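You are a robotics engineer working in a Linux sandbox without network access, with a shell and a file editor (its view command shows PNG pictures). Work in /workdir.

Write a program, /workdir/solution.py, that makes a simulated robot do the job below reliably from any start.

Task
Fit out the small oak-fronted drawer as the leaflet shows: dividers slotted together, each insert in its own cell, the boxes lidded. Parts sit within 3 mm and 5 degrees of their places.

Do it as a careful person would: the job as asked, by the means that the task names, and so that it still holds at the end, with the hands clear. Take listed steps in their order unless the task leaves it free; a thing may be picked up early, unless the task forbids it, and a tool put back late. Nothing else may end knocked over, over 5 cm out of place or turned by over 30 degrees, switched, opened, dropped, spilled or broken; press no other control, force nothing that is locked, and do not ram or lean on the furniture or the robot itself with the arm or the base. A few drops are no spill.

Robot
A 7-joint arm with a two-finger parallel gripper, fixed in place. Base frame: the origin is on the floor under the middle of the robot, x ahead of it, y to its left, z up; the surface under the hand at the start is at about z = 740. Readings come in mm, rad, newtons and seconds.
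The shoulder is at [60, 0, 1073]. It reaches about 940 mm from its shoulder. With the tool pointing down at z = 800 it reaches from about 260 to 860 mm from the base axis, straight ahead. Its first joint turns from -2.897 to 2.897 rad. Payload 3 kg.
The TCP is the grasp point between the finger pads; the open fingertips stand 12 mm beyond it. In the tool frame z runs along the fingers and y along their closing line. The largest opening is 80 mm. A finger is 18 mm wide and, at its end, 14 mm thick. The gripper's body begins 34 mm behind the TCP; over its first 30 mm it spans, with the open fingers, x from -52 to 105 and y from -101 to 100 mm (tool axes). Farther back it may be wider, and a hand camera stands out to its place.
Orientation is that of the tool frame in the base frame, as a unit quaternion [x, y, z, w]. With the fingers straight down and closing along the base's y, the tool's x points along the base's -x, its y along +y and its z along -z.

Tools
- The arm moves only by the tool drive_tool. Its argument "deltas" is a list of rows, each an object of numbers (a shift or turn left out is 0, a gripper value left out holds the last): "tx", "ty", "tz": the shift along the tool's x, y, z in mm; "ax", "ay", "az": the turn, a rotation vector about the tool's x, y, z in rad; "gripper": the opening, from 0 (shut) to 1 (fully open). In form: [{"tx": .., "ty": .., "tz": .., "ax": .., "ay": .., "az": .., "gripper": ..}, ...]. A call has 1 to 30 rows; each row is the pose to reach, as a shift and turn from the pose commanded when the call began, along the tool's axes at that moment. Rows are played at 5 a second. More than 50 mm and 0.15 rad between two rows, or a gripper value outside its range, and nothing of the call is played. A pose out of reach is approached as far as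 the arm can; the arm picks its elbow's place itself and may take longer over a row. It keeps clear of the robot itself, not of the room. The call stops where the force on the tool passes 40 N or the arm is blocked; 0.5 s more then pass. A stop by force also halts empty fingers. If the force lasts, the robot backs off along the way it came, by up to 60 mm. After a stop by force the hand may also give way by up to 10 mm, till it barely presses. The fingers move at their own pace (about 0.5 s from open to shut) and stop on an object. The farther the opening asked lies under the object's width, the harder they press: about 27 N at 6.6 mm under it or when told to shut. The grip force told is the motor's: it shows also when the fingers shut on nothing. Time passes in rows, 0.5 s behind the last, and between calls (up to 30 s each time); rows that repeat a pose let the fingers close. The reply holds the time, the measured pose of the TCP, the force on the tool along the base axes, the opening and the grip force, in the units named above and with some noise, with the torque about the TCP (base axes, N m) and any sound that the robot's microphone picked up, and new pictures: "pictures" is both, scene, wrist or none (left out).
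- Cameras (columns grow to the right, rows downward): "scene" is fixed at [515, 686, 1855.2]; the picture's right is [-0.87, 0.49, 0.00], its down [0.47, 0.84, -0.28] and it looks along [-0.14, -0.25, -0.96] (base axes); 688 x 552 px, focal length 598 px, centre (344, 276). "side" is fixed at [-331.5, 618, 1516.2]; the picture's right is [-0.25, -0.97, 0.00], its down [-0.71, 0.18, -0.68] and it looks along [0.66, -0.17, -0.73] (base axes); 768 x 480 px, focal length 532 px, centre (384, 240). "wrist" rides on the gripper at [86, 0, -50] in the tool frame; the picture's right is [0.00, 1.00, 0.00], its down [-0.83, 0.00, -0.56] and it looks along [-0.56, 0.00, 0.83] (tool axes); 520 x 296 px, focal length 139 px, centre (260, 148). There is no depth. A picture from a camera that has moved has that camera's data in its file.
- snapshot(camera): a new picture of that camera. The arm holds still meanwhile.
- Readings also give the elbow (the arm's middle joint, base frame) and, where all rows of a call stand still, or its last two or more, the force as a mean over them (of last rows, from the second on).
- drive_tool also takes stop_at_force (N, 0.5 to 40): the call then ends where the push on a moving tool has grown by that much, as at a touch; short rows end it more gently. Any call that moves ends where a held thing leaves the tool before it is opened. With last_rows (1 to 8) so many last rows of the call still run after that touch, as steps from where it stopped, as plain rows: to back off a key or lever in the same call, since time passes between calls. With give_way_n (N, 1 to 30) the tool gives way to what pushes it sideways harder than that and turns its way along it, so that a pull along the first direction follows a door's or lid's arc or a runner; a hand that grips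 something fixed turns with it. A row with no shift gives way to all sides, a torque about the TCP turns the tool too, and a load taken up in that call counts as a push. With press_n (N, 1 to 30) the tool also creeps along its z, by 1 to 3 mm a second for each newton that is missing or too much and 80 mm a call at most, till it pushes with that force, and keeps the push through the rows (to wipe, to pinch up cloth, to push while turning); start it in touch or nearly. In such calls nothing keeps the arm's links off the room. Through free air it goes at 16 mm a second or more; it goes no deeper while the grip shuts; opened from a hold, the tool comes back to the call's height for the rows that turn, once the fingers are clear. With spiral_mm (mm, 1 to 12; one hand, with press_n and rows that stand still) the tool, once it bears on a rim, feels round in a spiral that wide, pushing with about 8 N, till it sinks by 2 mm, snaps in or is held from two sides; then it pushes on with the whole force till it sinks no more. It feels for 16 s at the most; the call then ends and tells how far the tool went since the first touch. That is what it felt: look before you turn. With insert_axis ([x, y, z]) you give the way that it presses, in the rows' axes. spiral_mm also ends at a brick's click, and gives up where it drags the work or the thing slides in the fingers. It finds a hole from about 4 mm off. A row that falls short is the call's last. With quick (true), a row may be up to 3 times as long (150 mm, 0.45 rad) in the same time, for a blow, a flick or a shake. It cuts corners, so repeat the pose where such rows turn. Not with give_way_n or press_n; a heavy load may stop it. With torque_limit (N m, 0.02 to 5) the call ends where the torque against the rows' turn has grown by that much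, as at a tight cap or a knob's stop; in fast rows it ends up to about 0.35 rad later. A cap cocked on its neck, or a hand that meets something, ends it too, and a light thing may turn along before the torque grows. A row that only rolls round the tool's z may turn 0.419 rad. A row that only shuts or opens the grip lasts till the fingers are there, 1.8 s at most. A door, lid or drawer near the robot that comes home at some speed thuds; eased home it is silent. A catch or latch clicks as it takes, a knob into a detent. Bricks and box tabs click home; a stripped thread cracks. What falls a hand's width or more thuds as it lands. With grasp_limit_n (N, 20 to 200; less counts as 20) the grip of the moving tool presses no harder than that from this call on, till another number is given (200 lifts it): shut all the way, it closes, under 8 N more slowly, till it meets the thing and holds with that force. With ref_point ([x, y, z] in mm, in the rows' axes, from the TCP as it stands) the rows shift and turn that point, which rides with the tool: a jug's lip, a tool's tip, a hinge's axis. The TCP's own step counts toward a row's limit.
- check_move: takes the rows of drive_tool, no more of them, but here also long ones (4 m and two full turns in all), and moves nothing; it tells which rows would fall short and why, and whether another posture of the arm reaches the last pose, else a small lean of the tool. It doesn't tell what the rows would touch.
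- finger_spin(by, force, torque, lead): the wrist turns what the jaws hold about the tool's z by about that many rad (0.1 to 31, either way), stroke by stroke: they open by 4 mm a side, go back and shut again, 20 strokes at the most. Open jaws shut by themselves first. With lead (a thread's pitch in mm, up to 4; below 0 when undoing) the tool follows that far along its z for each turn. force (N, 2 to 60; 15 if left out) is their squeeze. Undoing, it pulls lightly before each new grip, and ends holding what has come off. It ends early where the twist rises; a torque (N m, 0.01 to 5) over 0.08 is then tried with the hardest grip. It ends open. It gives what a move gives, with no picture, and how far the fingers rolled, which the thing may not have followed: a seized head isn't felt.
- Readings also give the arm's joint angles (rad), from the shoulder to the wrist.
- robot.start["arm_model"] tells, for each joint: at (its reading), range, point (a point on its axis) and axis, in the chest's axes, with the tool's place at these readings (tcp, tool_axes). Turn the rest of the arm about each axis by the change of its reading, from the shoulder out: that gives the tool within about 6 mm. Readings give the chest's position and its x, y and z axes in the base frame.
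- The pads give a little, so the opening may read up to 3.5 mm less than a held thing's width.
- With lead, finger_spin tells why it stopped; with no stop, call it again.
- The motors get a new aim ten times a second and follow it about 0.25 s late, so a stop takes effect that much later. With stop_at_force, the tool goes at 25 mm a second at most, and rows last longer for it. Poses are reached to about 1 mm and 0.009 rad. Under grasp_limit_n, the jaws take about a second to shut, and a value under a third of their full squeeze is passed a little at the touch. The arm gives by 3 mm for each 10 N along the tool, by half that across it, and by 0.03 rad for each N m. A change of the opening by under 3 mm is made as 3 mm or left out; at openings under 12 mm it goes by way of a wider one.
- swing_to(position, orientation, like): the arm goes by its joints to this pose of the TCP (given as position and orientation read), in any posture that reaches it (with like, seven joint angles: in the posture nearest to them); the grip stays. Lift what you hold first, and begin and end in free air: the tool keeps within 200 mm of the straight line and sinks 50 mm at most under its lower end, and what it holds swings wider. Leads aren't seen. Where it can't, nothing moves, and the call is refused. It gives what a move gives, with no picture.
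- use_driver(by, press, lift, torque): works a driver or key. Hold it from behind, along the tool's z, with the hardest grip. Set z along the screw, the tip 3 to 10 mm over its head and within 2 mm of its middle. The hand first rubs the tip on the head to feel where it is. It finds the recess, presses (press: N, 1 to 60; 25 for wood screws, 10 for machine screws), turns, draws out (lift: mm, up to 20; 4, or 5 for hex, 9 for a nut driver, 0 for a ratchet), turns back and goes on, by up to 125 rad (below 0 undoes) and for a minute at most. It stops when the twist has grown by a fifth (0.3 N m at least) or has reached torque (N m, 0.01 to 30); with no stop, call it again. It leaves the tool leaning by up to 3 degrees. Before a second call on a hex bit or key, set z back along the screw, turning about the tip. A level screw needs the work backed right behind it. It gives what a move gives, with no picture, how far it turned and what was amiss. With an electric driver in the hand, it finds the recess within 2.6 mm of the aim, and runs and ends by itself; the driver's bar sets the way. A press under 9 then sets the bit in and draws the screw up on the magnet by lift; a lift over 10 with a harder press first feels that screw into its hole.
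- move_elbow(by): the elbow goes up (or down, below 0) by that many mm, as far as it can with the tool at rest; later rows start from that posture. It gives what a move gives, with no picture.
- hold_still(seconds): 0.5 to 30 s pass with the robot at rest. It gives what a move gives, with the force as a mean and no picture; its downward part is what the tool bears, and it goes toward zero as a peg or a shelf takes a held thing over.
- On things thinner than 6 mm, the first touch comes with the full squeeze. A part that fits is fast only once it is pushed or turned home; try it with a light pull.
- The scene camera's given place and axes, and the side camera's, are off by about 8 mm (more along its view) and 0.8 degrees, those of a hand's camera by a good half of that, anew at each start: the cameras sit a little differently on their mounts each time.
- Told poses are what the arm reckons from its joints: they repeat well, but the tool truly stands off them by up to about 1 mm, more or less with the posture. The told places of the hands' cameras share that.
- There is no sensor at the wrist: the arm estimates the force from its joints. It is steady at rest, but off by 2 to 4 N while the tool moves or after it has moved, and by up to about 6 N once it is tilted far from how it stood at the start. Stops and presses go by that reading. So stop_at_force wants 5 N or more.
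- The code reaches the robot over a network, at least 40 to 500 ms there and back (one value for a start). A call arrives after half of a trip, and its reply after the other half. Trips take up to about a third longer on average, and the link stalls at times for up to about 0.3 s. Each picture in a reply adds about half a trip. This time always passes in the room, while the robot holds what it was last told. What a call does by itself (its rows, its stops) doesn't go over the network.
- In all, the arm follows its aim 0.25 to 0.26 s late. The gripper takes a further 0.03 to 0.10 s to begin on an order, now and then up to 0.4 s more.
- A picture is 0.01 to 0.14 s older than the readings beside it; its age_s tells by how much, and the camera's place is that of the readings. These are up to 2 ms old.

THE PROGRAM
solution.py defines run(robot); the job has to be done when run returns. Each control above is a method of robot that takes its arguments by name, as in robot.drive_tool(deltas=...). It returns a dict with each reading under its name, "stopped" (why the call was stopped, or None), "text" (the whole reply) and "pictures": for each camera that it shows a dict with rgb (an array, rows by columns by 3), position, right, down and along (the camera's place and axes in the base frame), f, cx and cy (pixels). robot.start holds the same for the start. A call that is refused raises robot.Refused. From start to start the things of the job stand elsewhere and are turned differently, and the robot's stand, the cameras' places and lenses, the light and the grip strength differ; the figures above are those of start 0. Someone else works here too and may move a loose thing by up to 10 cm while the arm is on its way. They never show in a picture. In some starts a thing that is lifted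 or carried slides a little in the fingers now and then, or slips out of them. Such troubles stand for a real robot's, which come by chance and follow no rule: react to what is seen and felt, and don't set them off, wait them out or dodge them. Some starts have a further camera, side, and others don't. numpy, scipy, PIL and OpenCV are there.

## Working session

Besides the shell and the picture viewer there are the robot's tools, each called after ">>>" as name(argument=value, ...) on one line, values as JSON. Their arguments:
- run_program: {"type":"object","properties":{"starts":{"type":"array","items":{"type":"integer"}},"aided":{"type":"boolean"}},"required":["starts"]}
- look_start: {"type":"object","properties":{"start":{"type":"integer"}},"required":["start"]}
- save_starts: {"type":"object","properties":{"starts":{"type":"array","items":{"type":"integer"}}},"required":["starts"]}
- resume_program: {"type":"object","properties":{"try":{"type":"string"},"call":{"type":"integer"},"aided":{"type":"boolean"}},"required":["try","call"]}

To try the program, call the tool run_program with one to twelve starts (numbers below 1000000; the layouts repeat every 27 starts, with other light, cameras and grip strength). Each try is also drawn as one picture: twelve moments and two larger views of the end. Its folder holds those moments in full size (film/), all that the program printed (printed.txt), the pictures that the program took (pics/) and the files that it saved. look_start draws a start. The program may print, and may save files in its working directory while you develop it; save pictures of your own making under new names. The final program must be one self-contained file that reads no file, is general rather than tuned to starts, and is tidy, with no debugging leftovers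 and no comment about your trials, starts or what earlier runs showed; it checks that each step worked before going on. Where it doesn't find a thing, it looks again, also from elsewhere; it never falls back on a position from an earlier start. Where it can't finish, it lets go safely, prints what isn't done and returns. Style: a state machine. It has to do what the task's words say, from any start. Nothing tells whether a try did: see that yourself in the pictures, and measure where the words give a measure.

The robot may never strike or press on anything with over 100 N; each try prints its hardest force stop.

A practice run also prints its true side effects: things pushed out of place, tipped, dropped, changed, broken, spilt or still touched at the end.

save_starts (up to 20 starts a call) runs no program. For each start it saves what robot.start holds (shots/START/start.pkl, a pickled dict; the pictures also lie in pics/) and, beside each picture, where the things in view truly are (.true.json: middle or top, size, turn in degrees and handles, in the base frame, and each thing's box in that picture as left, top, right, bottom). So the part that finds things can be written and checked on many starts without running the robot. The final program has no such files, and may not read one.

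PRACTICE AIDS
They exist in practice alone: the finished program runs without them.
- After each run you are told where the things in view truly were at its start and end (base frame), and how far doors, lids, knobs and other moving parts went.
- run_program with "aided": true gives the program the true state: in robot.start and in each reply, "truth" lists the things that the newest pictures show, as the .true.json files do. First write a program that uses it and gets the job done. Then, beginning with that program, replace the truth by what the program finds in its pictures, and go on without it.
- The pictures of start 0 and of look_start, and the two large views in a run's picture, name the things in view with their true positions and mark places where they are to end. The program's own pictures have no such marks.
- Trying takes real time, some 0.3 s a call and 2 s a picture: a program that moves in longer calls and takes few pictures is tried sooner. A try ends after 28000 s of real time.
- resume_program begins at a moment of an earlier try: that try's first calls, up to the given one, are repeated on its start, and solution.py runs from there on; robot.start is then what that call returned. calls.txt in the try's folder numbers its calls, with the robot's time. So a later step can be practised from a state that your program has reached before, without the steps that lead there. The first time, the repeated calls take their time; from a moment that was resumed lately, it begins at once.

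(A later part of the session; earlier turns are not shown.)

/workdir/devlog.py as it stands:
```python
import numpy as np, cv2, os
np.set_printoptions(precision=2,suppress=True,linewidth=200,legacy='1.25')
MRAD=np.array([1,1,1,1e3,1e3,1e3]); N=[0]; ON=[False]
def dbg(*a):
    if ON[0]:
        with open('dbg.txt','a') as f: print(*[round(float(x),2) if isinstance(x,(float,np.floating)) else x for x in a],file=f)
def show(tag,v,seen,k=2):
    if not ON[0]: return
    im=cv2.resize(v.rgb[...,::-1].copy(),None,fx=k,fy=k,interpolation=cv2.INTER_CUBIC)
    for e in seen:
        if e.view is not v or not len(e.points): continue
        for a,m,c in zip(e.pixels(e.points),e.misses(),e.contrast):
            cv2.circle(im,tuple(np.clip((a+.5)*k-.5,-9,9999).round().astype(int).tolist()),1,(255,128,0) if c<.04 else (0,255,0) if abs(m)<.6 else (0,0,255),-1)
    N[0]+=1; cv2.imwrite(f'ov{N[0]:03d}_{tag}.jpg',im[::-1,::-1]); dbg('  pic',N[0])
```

```bash
cd /workdir && ls && cat build.sh && wc -l src/* && cat src/10_geometry.py src/20_shapes.py
```

```text
__pycache__
an1.py
an2.py
an3.py
an4.py
build.sh
core.py
d0.pkl
d1.pkl
dev.py
devlog.py
devrun.py
exp.py
fit0.py
fit1.py
geo.py
m0.pkl
mont.py
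p0.pkl
pics
runs
shots
solution.py
src
start0
state.pkl
t1.py
t2.py
t3.py
t4.py
t5.py
t6.py
t7.py
t8.py
t9.py
v
xlib.py
#!/bin/sh
cd /workdir; cat src/[0-9]*.py > core.py; python3 -c "import core"
   79 src/10_geometry.py
  203 src/20_shapes.py
  148 src/30_vision.py
  133 src/40_find.py
   98 src/50_arm.py
  125 src/60_plan.py
  412 src/70_job.py
 1198 total
import itertools
from typing import NamedTuple

import cv2
import numpy as np
from scipy.spatial.transform import Rotation

TABLE = 740.0
from devlog import dbg, show, MRAD  #DEV


# ----------------------------------------------------------------- geometry

def frame(position=(0, 0, 0), rotation=None):
    pose = np.eye(4)
    pose[:3, 3] = position
    if rotation is not None:
        pose[:3, :3] = rotation
    return pose


def shift(x=0.0, y=0.0, z=0.0):
    return frame((x, y, z))


def turn(axis, degrees):
    return frame(rotation=Rotation.from_euler(axis, degrees, degrees=True).as_matrix())


def flat(x, y, z, yaw):
    return shift(x, y, z) @ turn("z", yaw)


def inverse(pose):
    return frame(-pose[:3, :3].T @ pose[:3, 3], pose[:3, :3].T)


def place(pose, points):
    return np.asarray(points, float) @ pose[:3, :3].T + pose[:3, 3]


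def from_step(step):
    """Pose of a shift (mm) and a rotation vector (rad)."""
    return frame(step[:3], Rotation.from_rotvec(step[3:]).as_matrix())


def to_step(pose):
    return np.r_[pose[:3, 3], Rotation.from_matrix(pose[:3, :3]).as_rotvec()]


def heading(vector):
    return float(np.degrees(np.arctan2(vector[1], vector[0])))


def lean(pose):
    """Angle between a pose's z axis and the vertical, in degrees."""
    return float(np.degrees(np.arccos(np.clip(pose[2, 2], -1, 1))))


def gap_to(a, b):
    return float(np.linalg.norm(a[:3, 3] - b[:3, 3]))


def box_distance(points, boxes):
    """Signed distance of each point to the nearest box (rows x0, x1, y0, y1, z0, z1)."""
    out = np.maximum(boxes[:, 0::2] - points[:, None], points[:, None] - boxes[:, 1::2])
    return (np.linalg.norm(np.maximum(out, 0), axis=2) + np.minimum(out.max(2), 0)).min(1)


def hidden(eye, points, boxes):
    """Which points are hidden from the eye by any of the boxes."""
    ray = eye - points
    ray = np.where(np.abs(ray) < 1e-9, 1e-9, ray)[:, None]
    a = (boxes[:, 0::2] + 0.15 - points[:, None]) / ray
    b = (boxes[:, 1::2] - 0.15 - points[:, None]) / ray
    enter, leave = np.minimum(a, b).max(2), np.maximum(a, b).min(2)
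    return ((leave > np.maximum(enter, 0)) & (enter < 1)).any(1)


# ------------------------------------------------------------------- shapes

WALL_TOP, FLOOR, PITCH = 66.0, 8.0, 66.0
HALF_WIDTH, HALF_DEPTH, WALL, GROOVE = 129.0, 96.0, 12.0, 3.65
DIVIDER_HEIGHT = 40.0


class Shape:
    """A rigid thing, its origin in the middle of its foot: edges and colours to see, boxes to avoid.

    Its outline is searched for at the given level, and repeats after a turn by `period` degrees.
    """

    def __init__(self, kind, level, period, spacing=3.0):
        self.kind, self.level, self.period, self.spacing = kind, level, period, spacing
        self.spots = {}  # colour: points
        self.edges = np.zeros((0, 9))  # point, tangent, direction of the brighter side
        self.boxes = np.zeros((0, 6))
        self.hull = np.zeros((0, 3))  # points on the surface

    def line(self, a, b, bright=(0, 0, 0)):
        a, b = np.array(a, float), np.array(b, float)
        length = np.linalg.norm(b - a)
        tangent, trim = (b - a) / length, min(2.0, length / 2.5)
        points = np.linspace(a + trim * tangent, b - trim * tangent, max(2, int(length / self.spacing)))
        rest = np.tile(np.r_[tangent, bright], (len(points), 1))
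        self.edges = np.vstack([self.edges, np.c_[points, rest]])

    def circle(self, centre, radius, bright=0):
        angle = np.linspace(0, 2 * np.pi, int(2 * np.pi * radius / self.spacing), endpoint=False)
        out = np.c_[np.cos(angle), np.sin(angle), 0 * angle]
        along = np.c_[-out[:, 1], out[:, 0], out[:, 2]]
        self.edges = np.vstack([self.edges, np.c_[centre + radius * out, along, bright * out]])

    def square(self, half, z, bright=0):
        for s in (-1, 1):
            self.line((-half, s * half, z), (half, s * half, z), (0, s * bright, 0))
            self.line((s * half, -half, z), (s * half, half, z), (s * bright, 0, 0))

    def cuboid(self, half, low, high):
        self.square(half, low)
        self.square(half, high)
        for x, y in itertools.product((-half, half), repeat=2):
            self.line((x, y, low), (x, y, high))
        self.solid((-half, half), (-half, half), (low, high))

    def paint(self, colour, xs, ys, zs):
        points = np.array(list(itertools.product(xs, ys, zs)), float)
        self.spots[colour] = np.vstack([self.spots.get(colour, points[:0]), points])

    def solid(self, xs, ys, zs):
        box = np.r_[sorted(xs), sorted(ys), sorted(zs)]
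        self.boxes = np.vstack([self.boxes, box])
        ticks = [np.linspace(a, b, 2 + int((b - a) / 10)) for a, b in box.reshape(3, 2)]
        grid = np.stack(np.meshgrid(*ticks), -1).reshape(-1, 3)
        self.hull = np.vstack([self.hull, grid[box_distance(grid, box[None]) > -0.01]])


def drawer_shape():
    """x runs to the right and y to the back, as seen from the oak front."""
    shape = Shape("drawer", WALL_TOP, 360, spacing=6.0)
    a, b, top = HALF_WIDTH, HALF_DEPTH, WALL_TOP
    for axes, reach, span, grooves in (([0, 1, 2], b, a, (-PITCH, 0, PITCH)),
                                       ([1, 0, 2], a, b, (-PITCH / 2, PITCH / 2))):
        def at(*point, axes=axes):
            return [point[k] for k in axes]

        cuts = np.r_[-span, np.add.outer(grooves, (-GROOVE, GROOVE)).ravel(), span].reshape(-1, 2)
        for s in (-1, 1):
            face = s * reach
            for start, end in cuts:
                shape.line(at(start, face, top), at(end, face, top), at(0, s, 0))
                shape.line(at(start, face, FLOOR), at(end, face, FLOOR))
                shape.solid(*at((start, end), (face, face + 4 * s), (0, top)))
            for groove, k in itertools.product(grooves, (-1, 1)):
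                shape.line(at(groove + GROOVE * k, face, FLOOR + 5), at(groove + GROOVE * k, face, top), at(k, 0, 0))
            outer = face + WALL * s
            shape.line(at(-span - WALL, outer, top), at(span + WALL, outer, top))
            shape.solid(*at((-span - WALL, span + WALL), (face + 4 * s, outer), (0, top)))
    back, front, half, high = -b - WALL, -b - WALL - 18, 157.0, 95.0
    for y in (back, front):
        shape.line((-half, y, high), (half, y, high))
    for x in (-half, half):
        shape.line((x, back, high), (x, front, high))
        for y in (back, front):
            shape.line((x, y, 10), (x, y, high))
    shape.solid((-half, half), (front, back), (0, high))
    return shape


def divider_shape(kind, length, notches, notched_above):
    shape = Shape(kind, DIVIDER_HEIGHT, 180, spacing=4.0)
    half, top = length / 2, DIVIDER_HEIGHT
    whole = [(-half, half)]
    pieces = np.r_[-half, np.add.outer(notches, (-GROOVE, GROOVE)).ravel(), half].reshape(-1, 2)
    for spans, heights in zip((whole, pieces) if notched_above else (pieces, whole), ((0, top / 2), (top / 2, top))):
        for start, end in spans:
            shape.solid((start, end), (-3, 3), heights)
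            for x, y in itertools.product((start, end), (-3, 3)):
                shape.line((x, y, heights[0]), (x, y, heights[1]))
            for s in (-1, 1):
                if heights[0]:
                    shape.line((start, 3 * s, top), (end, 3 * s, top))
                    x = end if s > 0 else start
                    shape.line((x, -3, top), (x, 3, top))
                else:
                    shape.line((start, 3 * s, 0), (end, 3 * s, 0))
    shape.paint("pine", np.linspace(8 - half, half - 8, 8), [0], [top])
    return shape


def box_shape():
    shape = Shape("box", 56.0, 90)
    shape.cuboid(29, 0, 56)
    shape.square(25.5, 56, bright=1)
    shape.paint("hollow", (-18, 0, 18), (-18, 0, 18), [56])
    shape.paint("walnut", (-29, 29), (-18, 0, 18), (15, 45))
    shape.paint("walnut", (-18, 0, 18), (-29, 29), (15, 45))
    return shape


def lid_shape():
    shape = Shape("lid", 11.6, 90)
    shape.cuboid(29, 6, 11.6)
    shape.solid((-24.5, 24.5), (-24.5, 24.5), (0, 6))
    shape.solid((-8, 8), (-8, 8), (12, 28))
    shape.paint("walnut", (-22, -12, 12, 22), (-22, -12, 12, 22), [11.6])
    shape.paint("brass", (-3, 3), (-3, 3), [28])
    return shape


def block_shape():
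    shape = Shape("block", 30.0, 90)
    shape.cuboid(29, 0, 30)
    for x, y in itertools.product((-16, 16), repeat=2):
        shape.circle((x, y, 30), 10.5, bright=1)
    shape.solid((-7, 7), (-7, 7), (30, 68))
    shape.paint("cherry", (-24, -12, 12, 24), (-24, -12, 12, 24), [30])
    return shape


def stand_shape():
    shape = Shape("stand", 13.5, 90)
    shape.cuboid(29, 0, 13.5)
    shape.solid((-9, 9), (-9, 9), (13.5, 72))
    shape.paint("black", (-23, -13, 13, 23), (-23, -13, 13, 23), [13.5])
    shape.paint("brass", (-3, 3), (-3, 3), [72])
    return shape


def cup_shape():
    shape = Shape("cup", 86.0, 0, spacing=2.0)
    shape.circle((0, 0, 86), 27.8, bright=1)
    for angle in np.radians((15, 35, 55, 75)):
        x, y = 29 * np.cos(angle), 29 * np.sin(angle)
        shape.solid((-x, x), (-y, y), (0, 86))
    shape.paint("steel", (-15, 0, 15), (-15, 0, 15), [86])
    return shape


def leaflet_shape():
    """A board that leans back from its lower edge, on a plate."""
    shape = Shape("leaflet", 4.0, 360, spacing=6.0)
    half, length, board = 209.0, 300.0, shift(z=4) @ turn("x", -30)
    corners = place(board, [(-half, 0, length), (-half, 0, 0), (half, 0, 0), (half, 0, length)])
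    for a, b, inward in zip(corners, corners[1:], ((1, 0, 0), (0, 0.5, 0.87), (-1, 0, 0))):
        shape.line(a, b, inward)
    for x, z in itertools.product(np.linspace(8 - half, half - 8, 9), (8, 100, 200)):
        shape.paint("paper", *place(board, (x, 0, z))[:, None])
    for low in np.arange(0, length, 30):
        (_, _, z0), (_, y, z1) = place(board, [(0, 0, low), (0, 0, low + 30)])
        shape.solid((-half, half), (y, corners[0, 1] + 4), (z0, z1))
    grid = itertools.product(np.linspace(-half, half, 36), [0], np.linspace(0, length, 31))
    shape.hull = place(board, list(grid))
    return shape


def hand_boxes(gap):
    """The gripper, its camera and the wrist in the tool frame, for an opening."""
    half = gap / 2
    fingers = [[-w, w, *sorted((s * (half + near), s * (half + far))), low, high]
               for s in (-1, 1)
               for w, near, far, low, high in ((9, 0, 14, -8, 12), (10, 2, 21, -22, -8), (11, 4, 27, -34, -22))]
    return np.array(fingers + [[-19, 19, -102, 102, -50, -34], [-27, 27, -104, 104, -110, -50],
                               [-53, -19, -18, 18, -90, -46], [76, 114, -22, 22, -88, -49],
                               [19, 114, -22, 22, -112, -70], [-55, 55, -95, 55, -290, -110]], float)


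DRAWER, LEAFLET = drawer_shape(), leaflet_shape()
SHAPES = {shape.kind: shape for shape in (
    divider_shape("long divider", 265.0, (-PITCH, 0, PITCH), True),
    divider_shape("short divider", 199.0, (-PITCH / 2, PITCH / 2), False),
    box_shape(), lid_shape(), block_shape(), stand_shape(), cup_shape())}


class Body:
    """A shape and where it is believed to be."""

    def __init__(self, shape, pose):
        self.shape, self.pose = shape, pose
        self.kind = shape.kind
```

```bash
cd /workdir && cat src/30_vision.py src/40_find.py
```

```text
# ------------------------------------------------------------------- vision

def spread(across, up, tip, yaw):
    """Standard deviations of a pose: shifts in mm, turns in degrees."""
    return np.r_[across, across, up, np.radians([tip, tip, yaw])]


ON_TABLE = spread(20, 0, 0, 20)
CAMERA_SLACK = spread(0.7, 0.7, 0.15, 0.15)


class View:
    """One picture, with the pose of its camera and, for the wrist camera, of the hand."""

    def __init__(self, picture, mount=None, hand_in_camera=None, gap=0.0):
        self.rgb = picture["rgb"]
        self.image = cv2.GaussianBlur((self.rgb.astype(np.float32) / 255) ** 2.2, (0, 0), 0.6)
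        self.logs = np.log(cv2.GaussianBlur(self.rgb.astype(np.float32), (0, 0), 0.5) + 8)
        self.table_colour = None
        axes = Rotation.from_matrix(np.c_[picture["right"], picture["down"], picture["along"]])
        self.told = frame(picture["position"], axes.as_matrix())
        self.pose = self.told if mount is None else self.told @ mount
        self.focal = picture["f"]
        self.centre = np.array([picture["cx"], picture["cy"]]) - 0.5
        self.hand_in_camera, self.gap = hand_in_camera, gap

    def project(self, points):
        """Pixels and depths of points of the base frame."""
        local = place(inverse(self.pose), points)
        depth = np.maximum(local[..., 2], 1e-3)
        return self.centre + self.focal * local[..., :2] / depth[..., None], depth

    def sees(self, points, bodies=()):
        pixels, depth = self.project(points)
        size = np.array(self.rgb.shape[1::-1])
        seen = (depth > 25) & (pixels > 4).all(1) & (pixels < size - 5).all(1)
        screens = [(body.pose, body.shape.boxes) for body in bodies]
        if self.hand_in_camera is not None:
            screens.append((self.pose @ self.hand_in_camera, hand_boxes(self.gap)[:7] + [-2, 2] * 3))
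        for pose, boxes in screens:
            back = inverse(pose)
            seen[seen] = ~hidden(place(back, self.pose[:3, 3]), place(back, points[seen]), boxes)
        return seen

    def sample(self, pixels, image=None):
        pixels = np.clip(pixels, -9, 9999).astype(np.float32)
        return cv2.remap(self.image if image is None else image, pixels[..., 0], pixels[..., 1],
                         cv2.INTER_LINEAR if image is not None else cv2.INTER_CUBIC,
                         borderMode=cv2.BORDER_REPLICATE)


class Edges:
    """The edges of a body that a view should show, and where the picture has them."""

    def __init__(self, view, body, scene):
        self.view, self.body = view, body
        edges = body.shape.edges
        edges = edges[view.sees(place(body.pose, edges[:, :3]), [body] + [b for b in scene if b is not body])]
        pixels, along = self.pixels(edges[:, :3]), self.pixels(edges[:, :3] + edges[:, 3:6])
        length = np.linalg.norm(along - pixels, axis=1)
        keep = length > 0.12
        edges, pixels, along = edges[keep], pixels[keep], ((along - pixels) / (length[:, None] + 1e-9))[keep]
        self.points, self.along = edges[:, :3], along
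        self.normal = np.c_[-along[:, 1], along[:, 0]]
        self.polarity = np.sign(((self.pixels(edges[:, :3] + edges[:, 6:]) - pixels) * self.normal).sum(1))
        self.density = np.minimum(length[keep] * body.shape.spacing / 3, 1)
        self.found, self.contrast = pixels, np.zeros(len(pixels))

    def pixels(self, points):
        return self.view.project(place(self.body.pose, points))[0]

    def measure(self, reach):
        """Finds the nearest strong step in colour across each edge, within reach pixels."""
        if not len(self.points):
            return self
        pixels, steps = self.pixels(self.points), np.arange(-reach - 1, reach + 1.01, 0.25)
        across = pixels[:, None] + steps[:, None] * self.normal[:, None]
        profile = sum(self.view.sample(across + k * self.along[:, None]) for k in (-1, 0, 1)) / 3
        slope, steps = profile[:, 4:] - profile[:, :-4], steps[2:-2]
        size = np.sqrt((slope ** 2).mean(2)) * (slope.sum(2) * self.polarity[:, None] >= 0)
        peak = size[:, 1:-1] * ((size[:, 1:-1] >= size[:, 2:]) & (size[:, 1:-1] >= size[:, :-2]))
        rows = np.arange(len(pixels))
        best = (peak * np.exp(-0.5 * (steps[1:-1] / (0.6 * reach)) ** 2)).argmax(1)
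        before, here, after = (size[rows, best + k] for k in range(3))
        bend = np.minimum(before - 2 * here + after, -1e-6)
        offset = steps[best + 1] + 0.25 * np.clip(0.5 * (before - after) / bend, -1, 1)
        self.found = pixels + offset[:, None] * self.normal
        self.contrast = peak[rows, best] / (profile[rows, best + 3].mean(1) + 0.03) / 2.5
        return self

    def misses(self):
        return ((self.found - self.pixels(self.points)) * self.normal).sum(1)

    def weights(self, scale):
        strength = np.clip((self.contrast - 0.015) / 0.07, 0, 1)
        return self.density * strength ** 2 / (1 + (self.misses() / scale) ** 2) ** 2

    def slopes(self, pose):
        """How far the edges move in the picture for a small step of the body along the axes of pose."""
        world = place(self.body.pose, self.points)
        local = place(inverse(self.view.pose), world)
        pull = np.c_[self.normal, -(self.normal * local[:, :2]).sum(1) / local[:, 2]]
        pull = self.view.focal / local[:, 2:] * pull @ self.view.pose[:3, :3].T @ pose[:3, :3]
        return np.c_[pull, np.cross(place(inverse(pose), world), pull)]


class Freedom:
    """Lets bodies or cameras step in a fit, along their own axes or a pivot's, with a prior spread."""

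    def __init__(self, things, sigma, pivot=None):
        self.things, self.sigma = things, np.asarray(sigma, float)
        self.pivot = np.eye(4) if pivot is None else pivot
        self.step = np.zeros(6)

    def slopes(self, edges):
        if edges.body in self.things:
            return edges.slopes(edges.body.pose @ self.pivot) * self.sigma
        if edges.view in self.things:
            return -edges.slopes(edges.view.pose @ self.pivot) * self.sigma
        return np.zeros((len(edges.points), 6))

    def advance(self, step):
        self.step += step
        for thing in self.things:
            thing.pose = thing.pose @ self.pivot @ from_step(step * self.sigma) @ inverse(self.pivot)


def fit(views, bodies, freedoms, scene=(), reaches=(4, 2.5, 1.5, 1.5)):
    """Moves what is free until the bodies' edges lie on those in the pictures. Returns the edges."""
    scene = list(dict.fromkeys([*bodies, *scene]))
    for reach in reaches:
        seen = [Edges(view, body, scene).measure(reach) for view in views for body in bodies]
        for scale in (0.8 * reach, 0.55 * reach, 0.4 * reach):
            slopes = np.vstack([np.hstack([free.slopes(edges) for free in freedoms]) for edges in seen])
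            weights = np.concatenate([edges.weights(scale) for edges in seen]) / 0.6 ** 2
            misses = np.concatenate([edges.misses() for edges in seen])
            steps = np.linalg.solve(slopes.T @ (slopes * weights[:, None]) + np.eye(slopes.shape[1]),
                                    slopes.T @ (weights * misses) - np.concatenate([f.step for f in freedoms]))
            for free, step in zip(freedoms, steps.reshape(-1, 6)):
                free.advance(step)
    return seen


def support(seen):
    """The share of the expected edges that the pictures bear out."""
    return sum(edges.weights(1.2).sum() for edges in seen) / (sum(edges.density.sum() for edges in seen) + 5)


# ------------------------------------------------------------------ finding

# Ranges of lightness, log(red / green) and log(blue / green), each against the table's.
COLOURS = {
    "walnut": ((-1.4, -0.25), (0.01, 0.22), (-0.2, 0.16)),
    "hollow": ((-4.0, -0.9), (0.0, 0.6), (-0.5, 0.16)),
    "cherry": ((-4.0, 0.1), (0.28, 2.0), (-2.0, 0.2)),
    "black": ((-2.0, -0.4), (-0.25, -0.04), (0.11, 0.35)),
    "steel": ((-4.0, 1.0), (-0.25, -0.03), (0.11, 0.35)),
    "paper": ((-0.3, 1.0), (-0.25, -0.02), (0.06, 0.35)),
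    "brass": ((-1.5, 1.0), (-0.2, 0.4), (-2.0, -0.2)),
    "pine": ((-0.15, 1.0), (-0.18, 0.1), (-0.25, 0.08)),
}


def tones(view, points):
    logs = view.sample(view.project(points)[0][:, None], view.logs)[:, 0]
    return np.c_[logs.mean(1), logs[:, 0] - logs[:, 1], logs[:, 2] - logs[:, 1]]


def table_colour(view, scene):
    """The table's colour in a view, taken from around the drawer (the first body of the scene)."""
    if view.table_colour is None:
        grid = np.stack(np.meshgrid(np.arange(-480, 560, 15), np.arange(-170, 400, 15), [0]), -1).reshape(-1, 3)
        points = place(scene[0].pose, grid)
        points = points[view.sees(points, scene)]
        nearest = np.argsort(np.linalg.norm(points - view.pose[:3, 3], axis=1))[:900]
        found = tones(view, points[nearest]) if len(points) else np.zeros((1, 3))
        view.table_colour = np.median(found[found[:, 0] >= np.percentile(found[:, 0], 30)], 0)
    return view.table_colour


def colour_match(body, views, scene):
    """How well the pictures show the body's colours where it is believed to be, from 0 to 1."""
    others = [body] + [other for other in scene if other is not body]
    shares = []
    for colour, spots in body.shape.spots.items():
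        low, high = np.transpose(COLOURS[colour])
        points, matches = place(body.pose, spots), []
        for view in views:
            seen = points[view.sees(points, others)]
            if len(seen):
                found = tones(view, seen) - table_colour(view, scene)
                excess = (found - np.clip(found, low, high)) / (0.12, 0.03, 0.04)
                matches.extend(np.exp(-0.5 * (excess ** 2).sum(1)))
        shares.append((np.sum(matches) + 0.25) / (len(matches) + 0.5))
    return float(np.mean(shares)) if shares else 1.0


def edge_field(views, scene, grid):
    """The pictures' edges laid onto a level grid, as complex numbers of twice their direction."""
    total, weights = 0, 0
    for view in views:
        plan = view.sample(view.project(grid)[0], view.logs)
        slope = (cv2.Scharr(plan, -1, 1, 0) + 1j * cv2.Scharr(plan, -1, 0, 1)) / 16
        tensor = (slope ** 2).mean(2)
        coarse = grid[1::3, 1::3]
        points = coarse.reshape(-1, 3)
        weight = view.sees(points, scene) * (300 / np.linalg.norm(points - view.pose[:3, 3], axis=1)) ** 3
        weight = cv2.resize(weight.reshape(coarse.shape[:2]), grid.shape[1::-1])
        total = total + weight * tensor / (np.abs(tensor) + 0.15 ** 2)
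        weights = weights + weight
    return total / (weights + 0.05 * weights.max() + 1e-9)


def candidates(shape, views, scene, centre, radius, foot, cell, count):
    """The poses at which the shape's outline fits the pictures best, within radius of a centre."""
    outline = shape.edges[(np.abs(shape.edges[:, 2] - shape.level) < 0.1) & (np.abs(shape.edges[:, 5]) < 0.1)]
    size = np.linalg.norm(outline[:, :2], axis=1).max()
    ticks = np.arange(-radius - size, radius + size, cell)
    grid = np.stack(np.meshgrid(centre[0] + ticks, centre[1] + ticks, [foot + shape.level]), -1)[:, :, 0]
    field = edge_field(views, scene, grid)
    planes = [cv2.GaussianBlur(part.astype(np.float32), (0, 0), 0.6) for part in (field.real, field.imag)]
    half = int(size / cell) + 2
    yaws = np.arange(0, shape.period, np.degrees(1.2 * cell / size)) if shape.period else np.zeros(1)
    best, best_yaw = np.full(field.shape, -1.0, np.float32), np.zeros(field.shape)
    for yaw in yaws[yaws < 180]:
        turned = turn("z", yaw)
        column, row = (place(turned, outline[:, :3])[:, :2] / cell + half + 0.5).astype(int).T
        along = place(turned, outline[:, 3:6]) @ (1, 1j, 0)
        kernel = np.zeros((2 * half + 1,) * 2, complex)
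        np.add.at(kernel, (row, column), -along ** 2 / len(outline))
        score = sum(cv2.filter2D(plane, -1, part.astype(np.float32), borderType=cv2.BORDER_CONSTANT)
                    for plane, part in zip(planes, (kernel.real, kernel.imag)))
        best_yaw[score > best] = yaw
        best = np.maximum(best, score)
    peaks = np.argwhere((best >= cv2.dilate(best, np.ones((3, 3)))) & (best > 0.05))
    peaks = peaks[np.argsort(-best[tuple(peaks.T)])[:count]]
    return [flat(*grid[row, column, :2], foot, best_yaw[row, column] + flip)
            for row, column in peaks for flip in ((0, 180) if shape.period > 180 else (0,))]


def likeness(body, views, scene, reach=1.5):
    """How well the pictures bear out the body, by its edges and its colours."""
    seen = [Edges(view, body, scene).measure(reach) for view in views]
    return support(seen) * colour_match(body, views, scene)


def refine(body, views, scene, sigma=ON_TABLE, reaches=(4, 2.5, 1.5), loose=True):
    """Fits a body's pose, letting each camera be off a little. Returns its likeness."""
    told = [view.pose for view in views]
    slack = [Freedom([view], CAMERA_SLACK) for view in views if loose]
    seen = fit(views, [body], [Freedom([body], sigma)] + slack, scene, reaches)
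    score = support(seen) * colour_match(body, views, scene)
    for view, pose in zip(views, told):
        view.pose = pose
    return score


def overlaps(a, b):
    """Whether two bodies would take up the same room."""
    for one, other in ((a, b), (b, a)):
        points = np.vstack([one.shape.hull[::3], one.shape.boxes.reshape(-1, 3, 2).mean(2)])
        if box_distance(place(inverse(other.pose) @ one.pose, points), other.shape.boxes).min() < -2:
            return True
    return False


def find(shape, views, scene, centre, radius, wanted=1, foot=TABLE, cell=3.0, count=60, enough=0.45):
    """Up to `wanted` bodies of a shape that stand near a centre, clear of the scene, the best first."""
    guesses = [Body(shape, pose) for pose in candidates(shape, views, scene, centre, radius, foot, cell, count)]
    twins = [other for other in scene if other.shape.level == shape.level]
    guesses = [body for body in guesses if not any(overlaps(body, other) for other in twins)]
    ranked = sorted(guesses, key=lambda body: -likeness(body, views, scene, reach=3))
    scored = [(refine(body, views, scene), k, body) for k, body in enumerate(ranked[:4 + 4 * wanted])]
    found = []
    for score, _, body in sorted(scored, reverse=True):
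        body.score = score
        if score > enough and not any(overlaps(body, other) for other in [*scene, *found]):
            found.append(body)
    return found[:wanted]
```

```bash
cd /workdir && cat src/50_arm.py src/60_plan.py
```

```text
# ---------------------------------------------------------------------- arm

SHOULDER = np.array([60.0, 0.0, 1073.0])
STEP_KEYS = ("tx", "ty", "tz", "ax", "ay", "az")


def hand_pose(point, yaw, tilt=0.0):
    """Fingers down at a point. The camera looks toward yaw; tilt leans the fingers that way."""
    return flat(*point, yaw) @ turn("y", 180 - tilt)


def bearing(pose):
    return heading(pose[:3, 3] - SHOULDER)


def hand_yaw(pose):
    """The hand's yaw, unwrapped to where the last joint has it."""
    low = bearing(pose) - 135
    return (heading(pose[:3, 1]) - 90 - low) % 360 + low


def reachable(pose, spare=8.0):
    """Whether the arm gets there with its elbow up, with so many mm and degrees to spare."""
    hub = place(pose, (0, 0, -207)) - SHOULDER
    out = hub - pose[:3, 2] * (hub @ pose[:3, 2])
    wrist = hub - 88 * out / np.linalg.norm(out)
    return (np.linalg.norm(wrist) < 715 - spare and np.hypot(*hub[:2]) > 260 + spare
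            and -95 + spare < hand_yaw(pose) - bearing(pose) < 195 - spare)


def between(a, b, step=40.0):
    """Poses from a (left out) to b, turning the way that the last joint allows."""
    yaws = hand_yaw(a), hand_yaw(b)
    tips = [to_step(turn("z", -yaw) @ pose @ turn("y", 180))[3:] for yaw, pose in zip(yaws, (a, b))]
    angle = np.hypot(np.radians(yaws[1] - yaws[0]), np.linalg.norm(tips[1] - tips[0]))
    count = int(np.ceil(max(gap_to(a, b) / step, angle / 0.125, 1)))
    return [flat(*(a[:3, 3] * (1 - k) + b[:3, 3] * k), yaws[0] * (1 - k) + yaws[1] * k)
            @ from_step(np.r_[0, 0, 0, tips[0] * (1 - k) + tips[1] * k]) @ turn("y", 180)
            for k in np.arange(1, count + 1) / count]


class Arm:
    """The robot's tools in terms of poses in the base frame."""

    def __init__(self, robot):
        self.robot = robot
        self.mount = np.eye(4)
        self.camera_samples = []
        self.read(robot.start)

    def read(self, reply):
        self.reply = reply
        self.pose = frame(reply["position"], Rotation.from_quat(reply["orientation"]).as_matrix())
        self.gap = reply["finger_gap"]
        self.force = np.array(reply["contact_force"], float)
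        self.stopped = reply["stopped"]

    def play(self, poses, opening=None, **options):
        """Plays poses as rows, reckoned from where the hand is. False if the call was stopped."""
        for first in range(0, len(poses), 30):
            rows = [dict(zip(STEP_KEYS, map(float, to_step(inverse(self.pose) @ pose))))
                    for pose in poses[first:first + 30]]
            if opening is not None:
                for row in rows:
                    row["gripper"] = float(np.clip(opening / 80, 0, 1))
            self.read(self.robot.drive_tool(deltas=rows, **options))
            if self.stopped:
                return False
        return True

    def move(self, *targets, step=40.0, **options):
        """Goes through the targets in straight lines. False if the last was not reached."""
        poses = [self.pose]
        for target in targets:
            poses += between(poses[-1], target, step)
        return self.play(poses[1:] + poses[-1:], **options) and gap_to(self.pose, targets[-1]) < 5

    def grip(self, opening):
        self.play([self.pose] * 3, opening=opening)

    def view(self, camera="wrist"):
        """A view of the newest picture, or of a new one."""
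        if camera not in self.reply["pictures"]:
            self.reply = dict(self.reply, pictures=self.robot.snapshot(camera=camera)["pictures"])
        picture = self.reply["pictures"][camera]
        if camera != "wrist":
            return View(picture)
        view = View(picture, self.mount, gap=self.gap)
        self.camera_samples.append(to_step(inverse(self.pose) @ view.told))
        view.hand_in_camera = inverse(self.camera)
        return view

    @property
    def camera(self):
        """The wrist camera's pose in the tool frame."""
        return from_step(np.mean(self.camera_samples, 0)) @ self.mount


# ----------------------------------------------------------------- planning

CARRY_HEIGHT = TABLE + 112  # of the lowest point: above the oak front and the cups


class Slot:
    """Where a part belongs, in the drawer's frame."""

    def __init__(self, kind, x, y, yaw=0, foot=FLOOR):
        self.kind, self.pose, self.part, self.tries = kind, flat(x, y, foot, yaw), None, 0

    def __str__(self):
        return f"{self.kind} at ({self.pose[0, 3]:.0f}, {self.pose[1, 3]:.0f})"


def leaflet_steps():
    """The leaflet's steps, in their order."""
    def cell(column, row):
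        return (column - 1.5) * PITCH, (row - 1) * PITCH

    boxes = [cell(2, 0), cell(3, 1), cell(1, 1)]
    return ([Slot("long divider", 0, y) for y in (-PITCH / 2, PITCH / 2)]
            + [Slot("short divider", x, 0, 90) for x in (PITCH, 0, -PITCH)]
            + [Slot("box", *xy) for xy in boxes]
            + [Slot("lid", *xy, foot=FLOOR + 50) for xy in boxes]
            + [Slot("stand", *cell(0, 0)), Slot("block", *cell(1, 2)), Slot("block", *cell(2, 2))]
            + [Slot("cup", *cell(0, 2)), Slot("cup", *cell(3, 2))])


class Grip(NamedTuple):
    height: float  # of the grasp point over the part's foot
    width: float
    yaw_step: float
    offset: float = 0.0  # toward the camera, which then sees a divider's end
    drop: float = 3.0  # the most that the part may be let go above its seat


GRIPS = {"long divider": Grip(37, 6, 180, 14, 16), "short divider": Grip(37, 6, 180, 14, 16),
         "box": Grip(54, 58, 90), "lid": Grip(26, 16, 15), "block": Grip(60, 14, 15),
         "stand": Grip(60, 15, 15), "cup": Grip(75, 58, 15)}


class Plan(NamedTuple):
    grasp: np.ndarray  # the hand in the part's frame
    opening: float
    twist: float  # of the part against its goal, by its symmetry
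    drop: float
    cost: float


def corners(boxes):
    return np.array([point for box in boxes for point in itertools.product(*box.reshape(3, 2))])


def clearance(hand, gap, points, limit=30.0):
    """How far the hand stays from the table and from points of other things, up to a limit."""
    boxes = hand_boxes(gap)
    local = place(inverse(hand), points)
    local = local[(np.abs(local - (30, 0, -139)) < np.add((85, 104, 151), limit)).all(1)]
    room = box_distance(local, boxes).min() if len(local) else limit
    return min(room, limit, place(hand, corners(boxes))[:, 2].min() - TABLE + 4)


def hull_of(bodies):
    return np.vstack([place(body.pose, body.shape.hull) for body in bodies])


def approach_room(hand, gap, points):
    """The clearance along a vertical way down to a pose."""
    return min(clearance(shift(z=z) @ hand, gap, points, 14.0) for z in (0, 15, 35, 65))


def within_reach(hand):
    return reachable(hand) and reachable(shift(z=100) @ hand)


def grasps(part):
    """Ways to hold a part, as (cost, hand in the part's frame), the cheapest first."""
    grip = GRIPS[part.kind]
    options = []
    for yaw, tilt in itertools.product(np.arange(0, 360, grip.yaw_step), (0, -10, 10, -20, 20, -30, 30, -40)):
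        dip = 12 * np.cos(np.radians(tilt)) + 9 * np.sin(np.radians(abs(tilt))) - 12
        grasp = turn("z", yaw) @ hand_pose((-grip.offset, 0, grip.height + dip), 0, tilt)
        hand = part.pose @ grasp
        if within_reach(hand):
            options.append((abs(tilt) / 8 + abs(hand_yaw(hand) - bearing(hand) - 40) / 100, grasp))
    return sorted(options, key=lambda option: option[0])


def plan_move(part, goal, others):
    """The best way to take a part and set it at a goal, clear of the others. None if there is none."""
    grip, period = GRIPS[part.kind], part.shape.period or 30
    around, with_part = hull_of(others), hull_of([part, *others])
    best = None
    for cost, grasp in grasps(part):
        if best and cost >= best.cost:
            break
        room, opening = max((min(approach_room(part.pose @ grasp, grip.width + 2 * side, around),
                                 approach_room(part.pose @ grasp, grip.width + 2 * side, with_part) + 6,
                                 side + 3), grip.width + 2 * side) for side in (11, 6))
        if room < 3:
            continue
        cost += (14 - room) / 2.5
        for twist in np.arange(0, 360, period):
            hand = goal @ turn("z", twist) @ grasp
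            if not within_reach(hand):
                continue
            total = cost + abs(hand_yaw(hand) - bearing(hand) - 40) / 100
            for drop in np.arange(0, grip.drop + 0.1, 1.5):
                if best and total + drop / 3 >= best.cost:
                    break
                if approach_room(shift(z=drop) @ hand, grip.width + 8, around) >= 1.5:
                    best = Plan(grasp, opening, twist, drop, total + drop / 3)
    return best


def look_poses(point, distance, yaws, tilts=(-25, -12, 0, 12)):
    """Hand poses in reach from which the wrist camera looks at a point."""
    for tilt, yaw in itertools.product(tilts, yaws):
        hand = hand_pose(point, heading(point - SHOULDER) + yaw, tilt) @ shift(-86, 0, 50)
        hand = hand @ shift(0.56 * distance, 0, -0.83 * distance)
        if reachable(hand):
            yield hand
```

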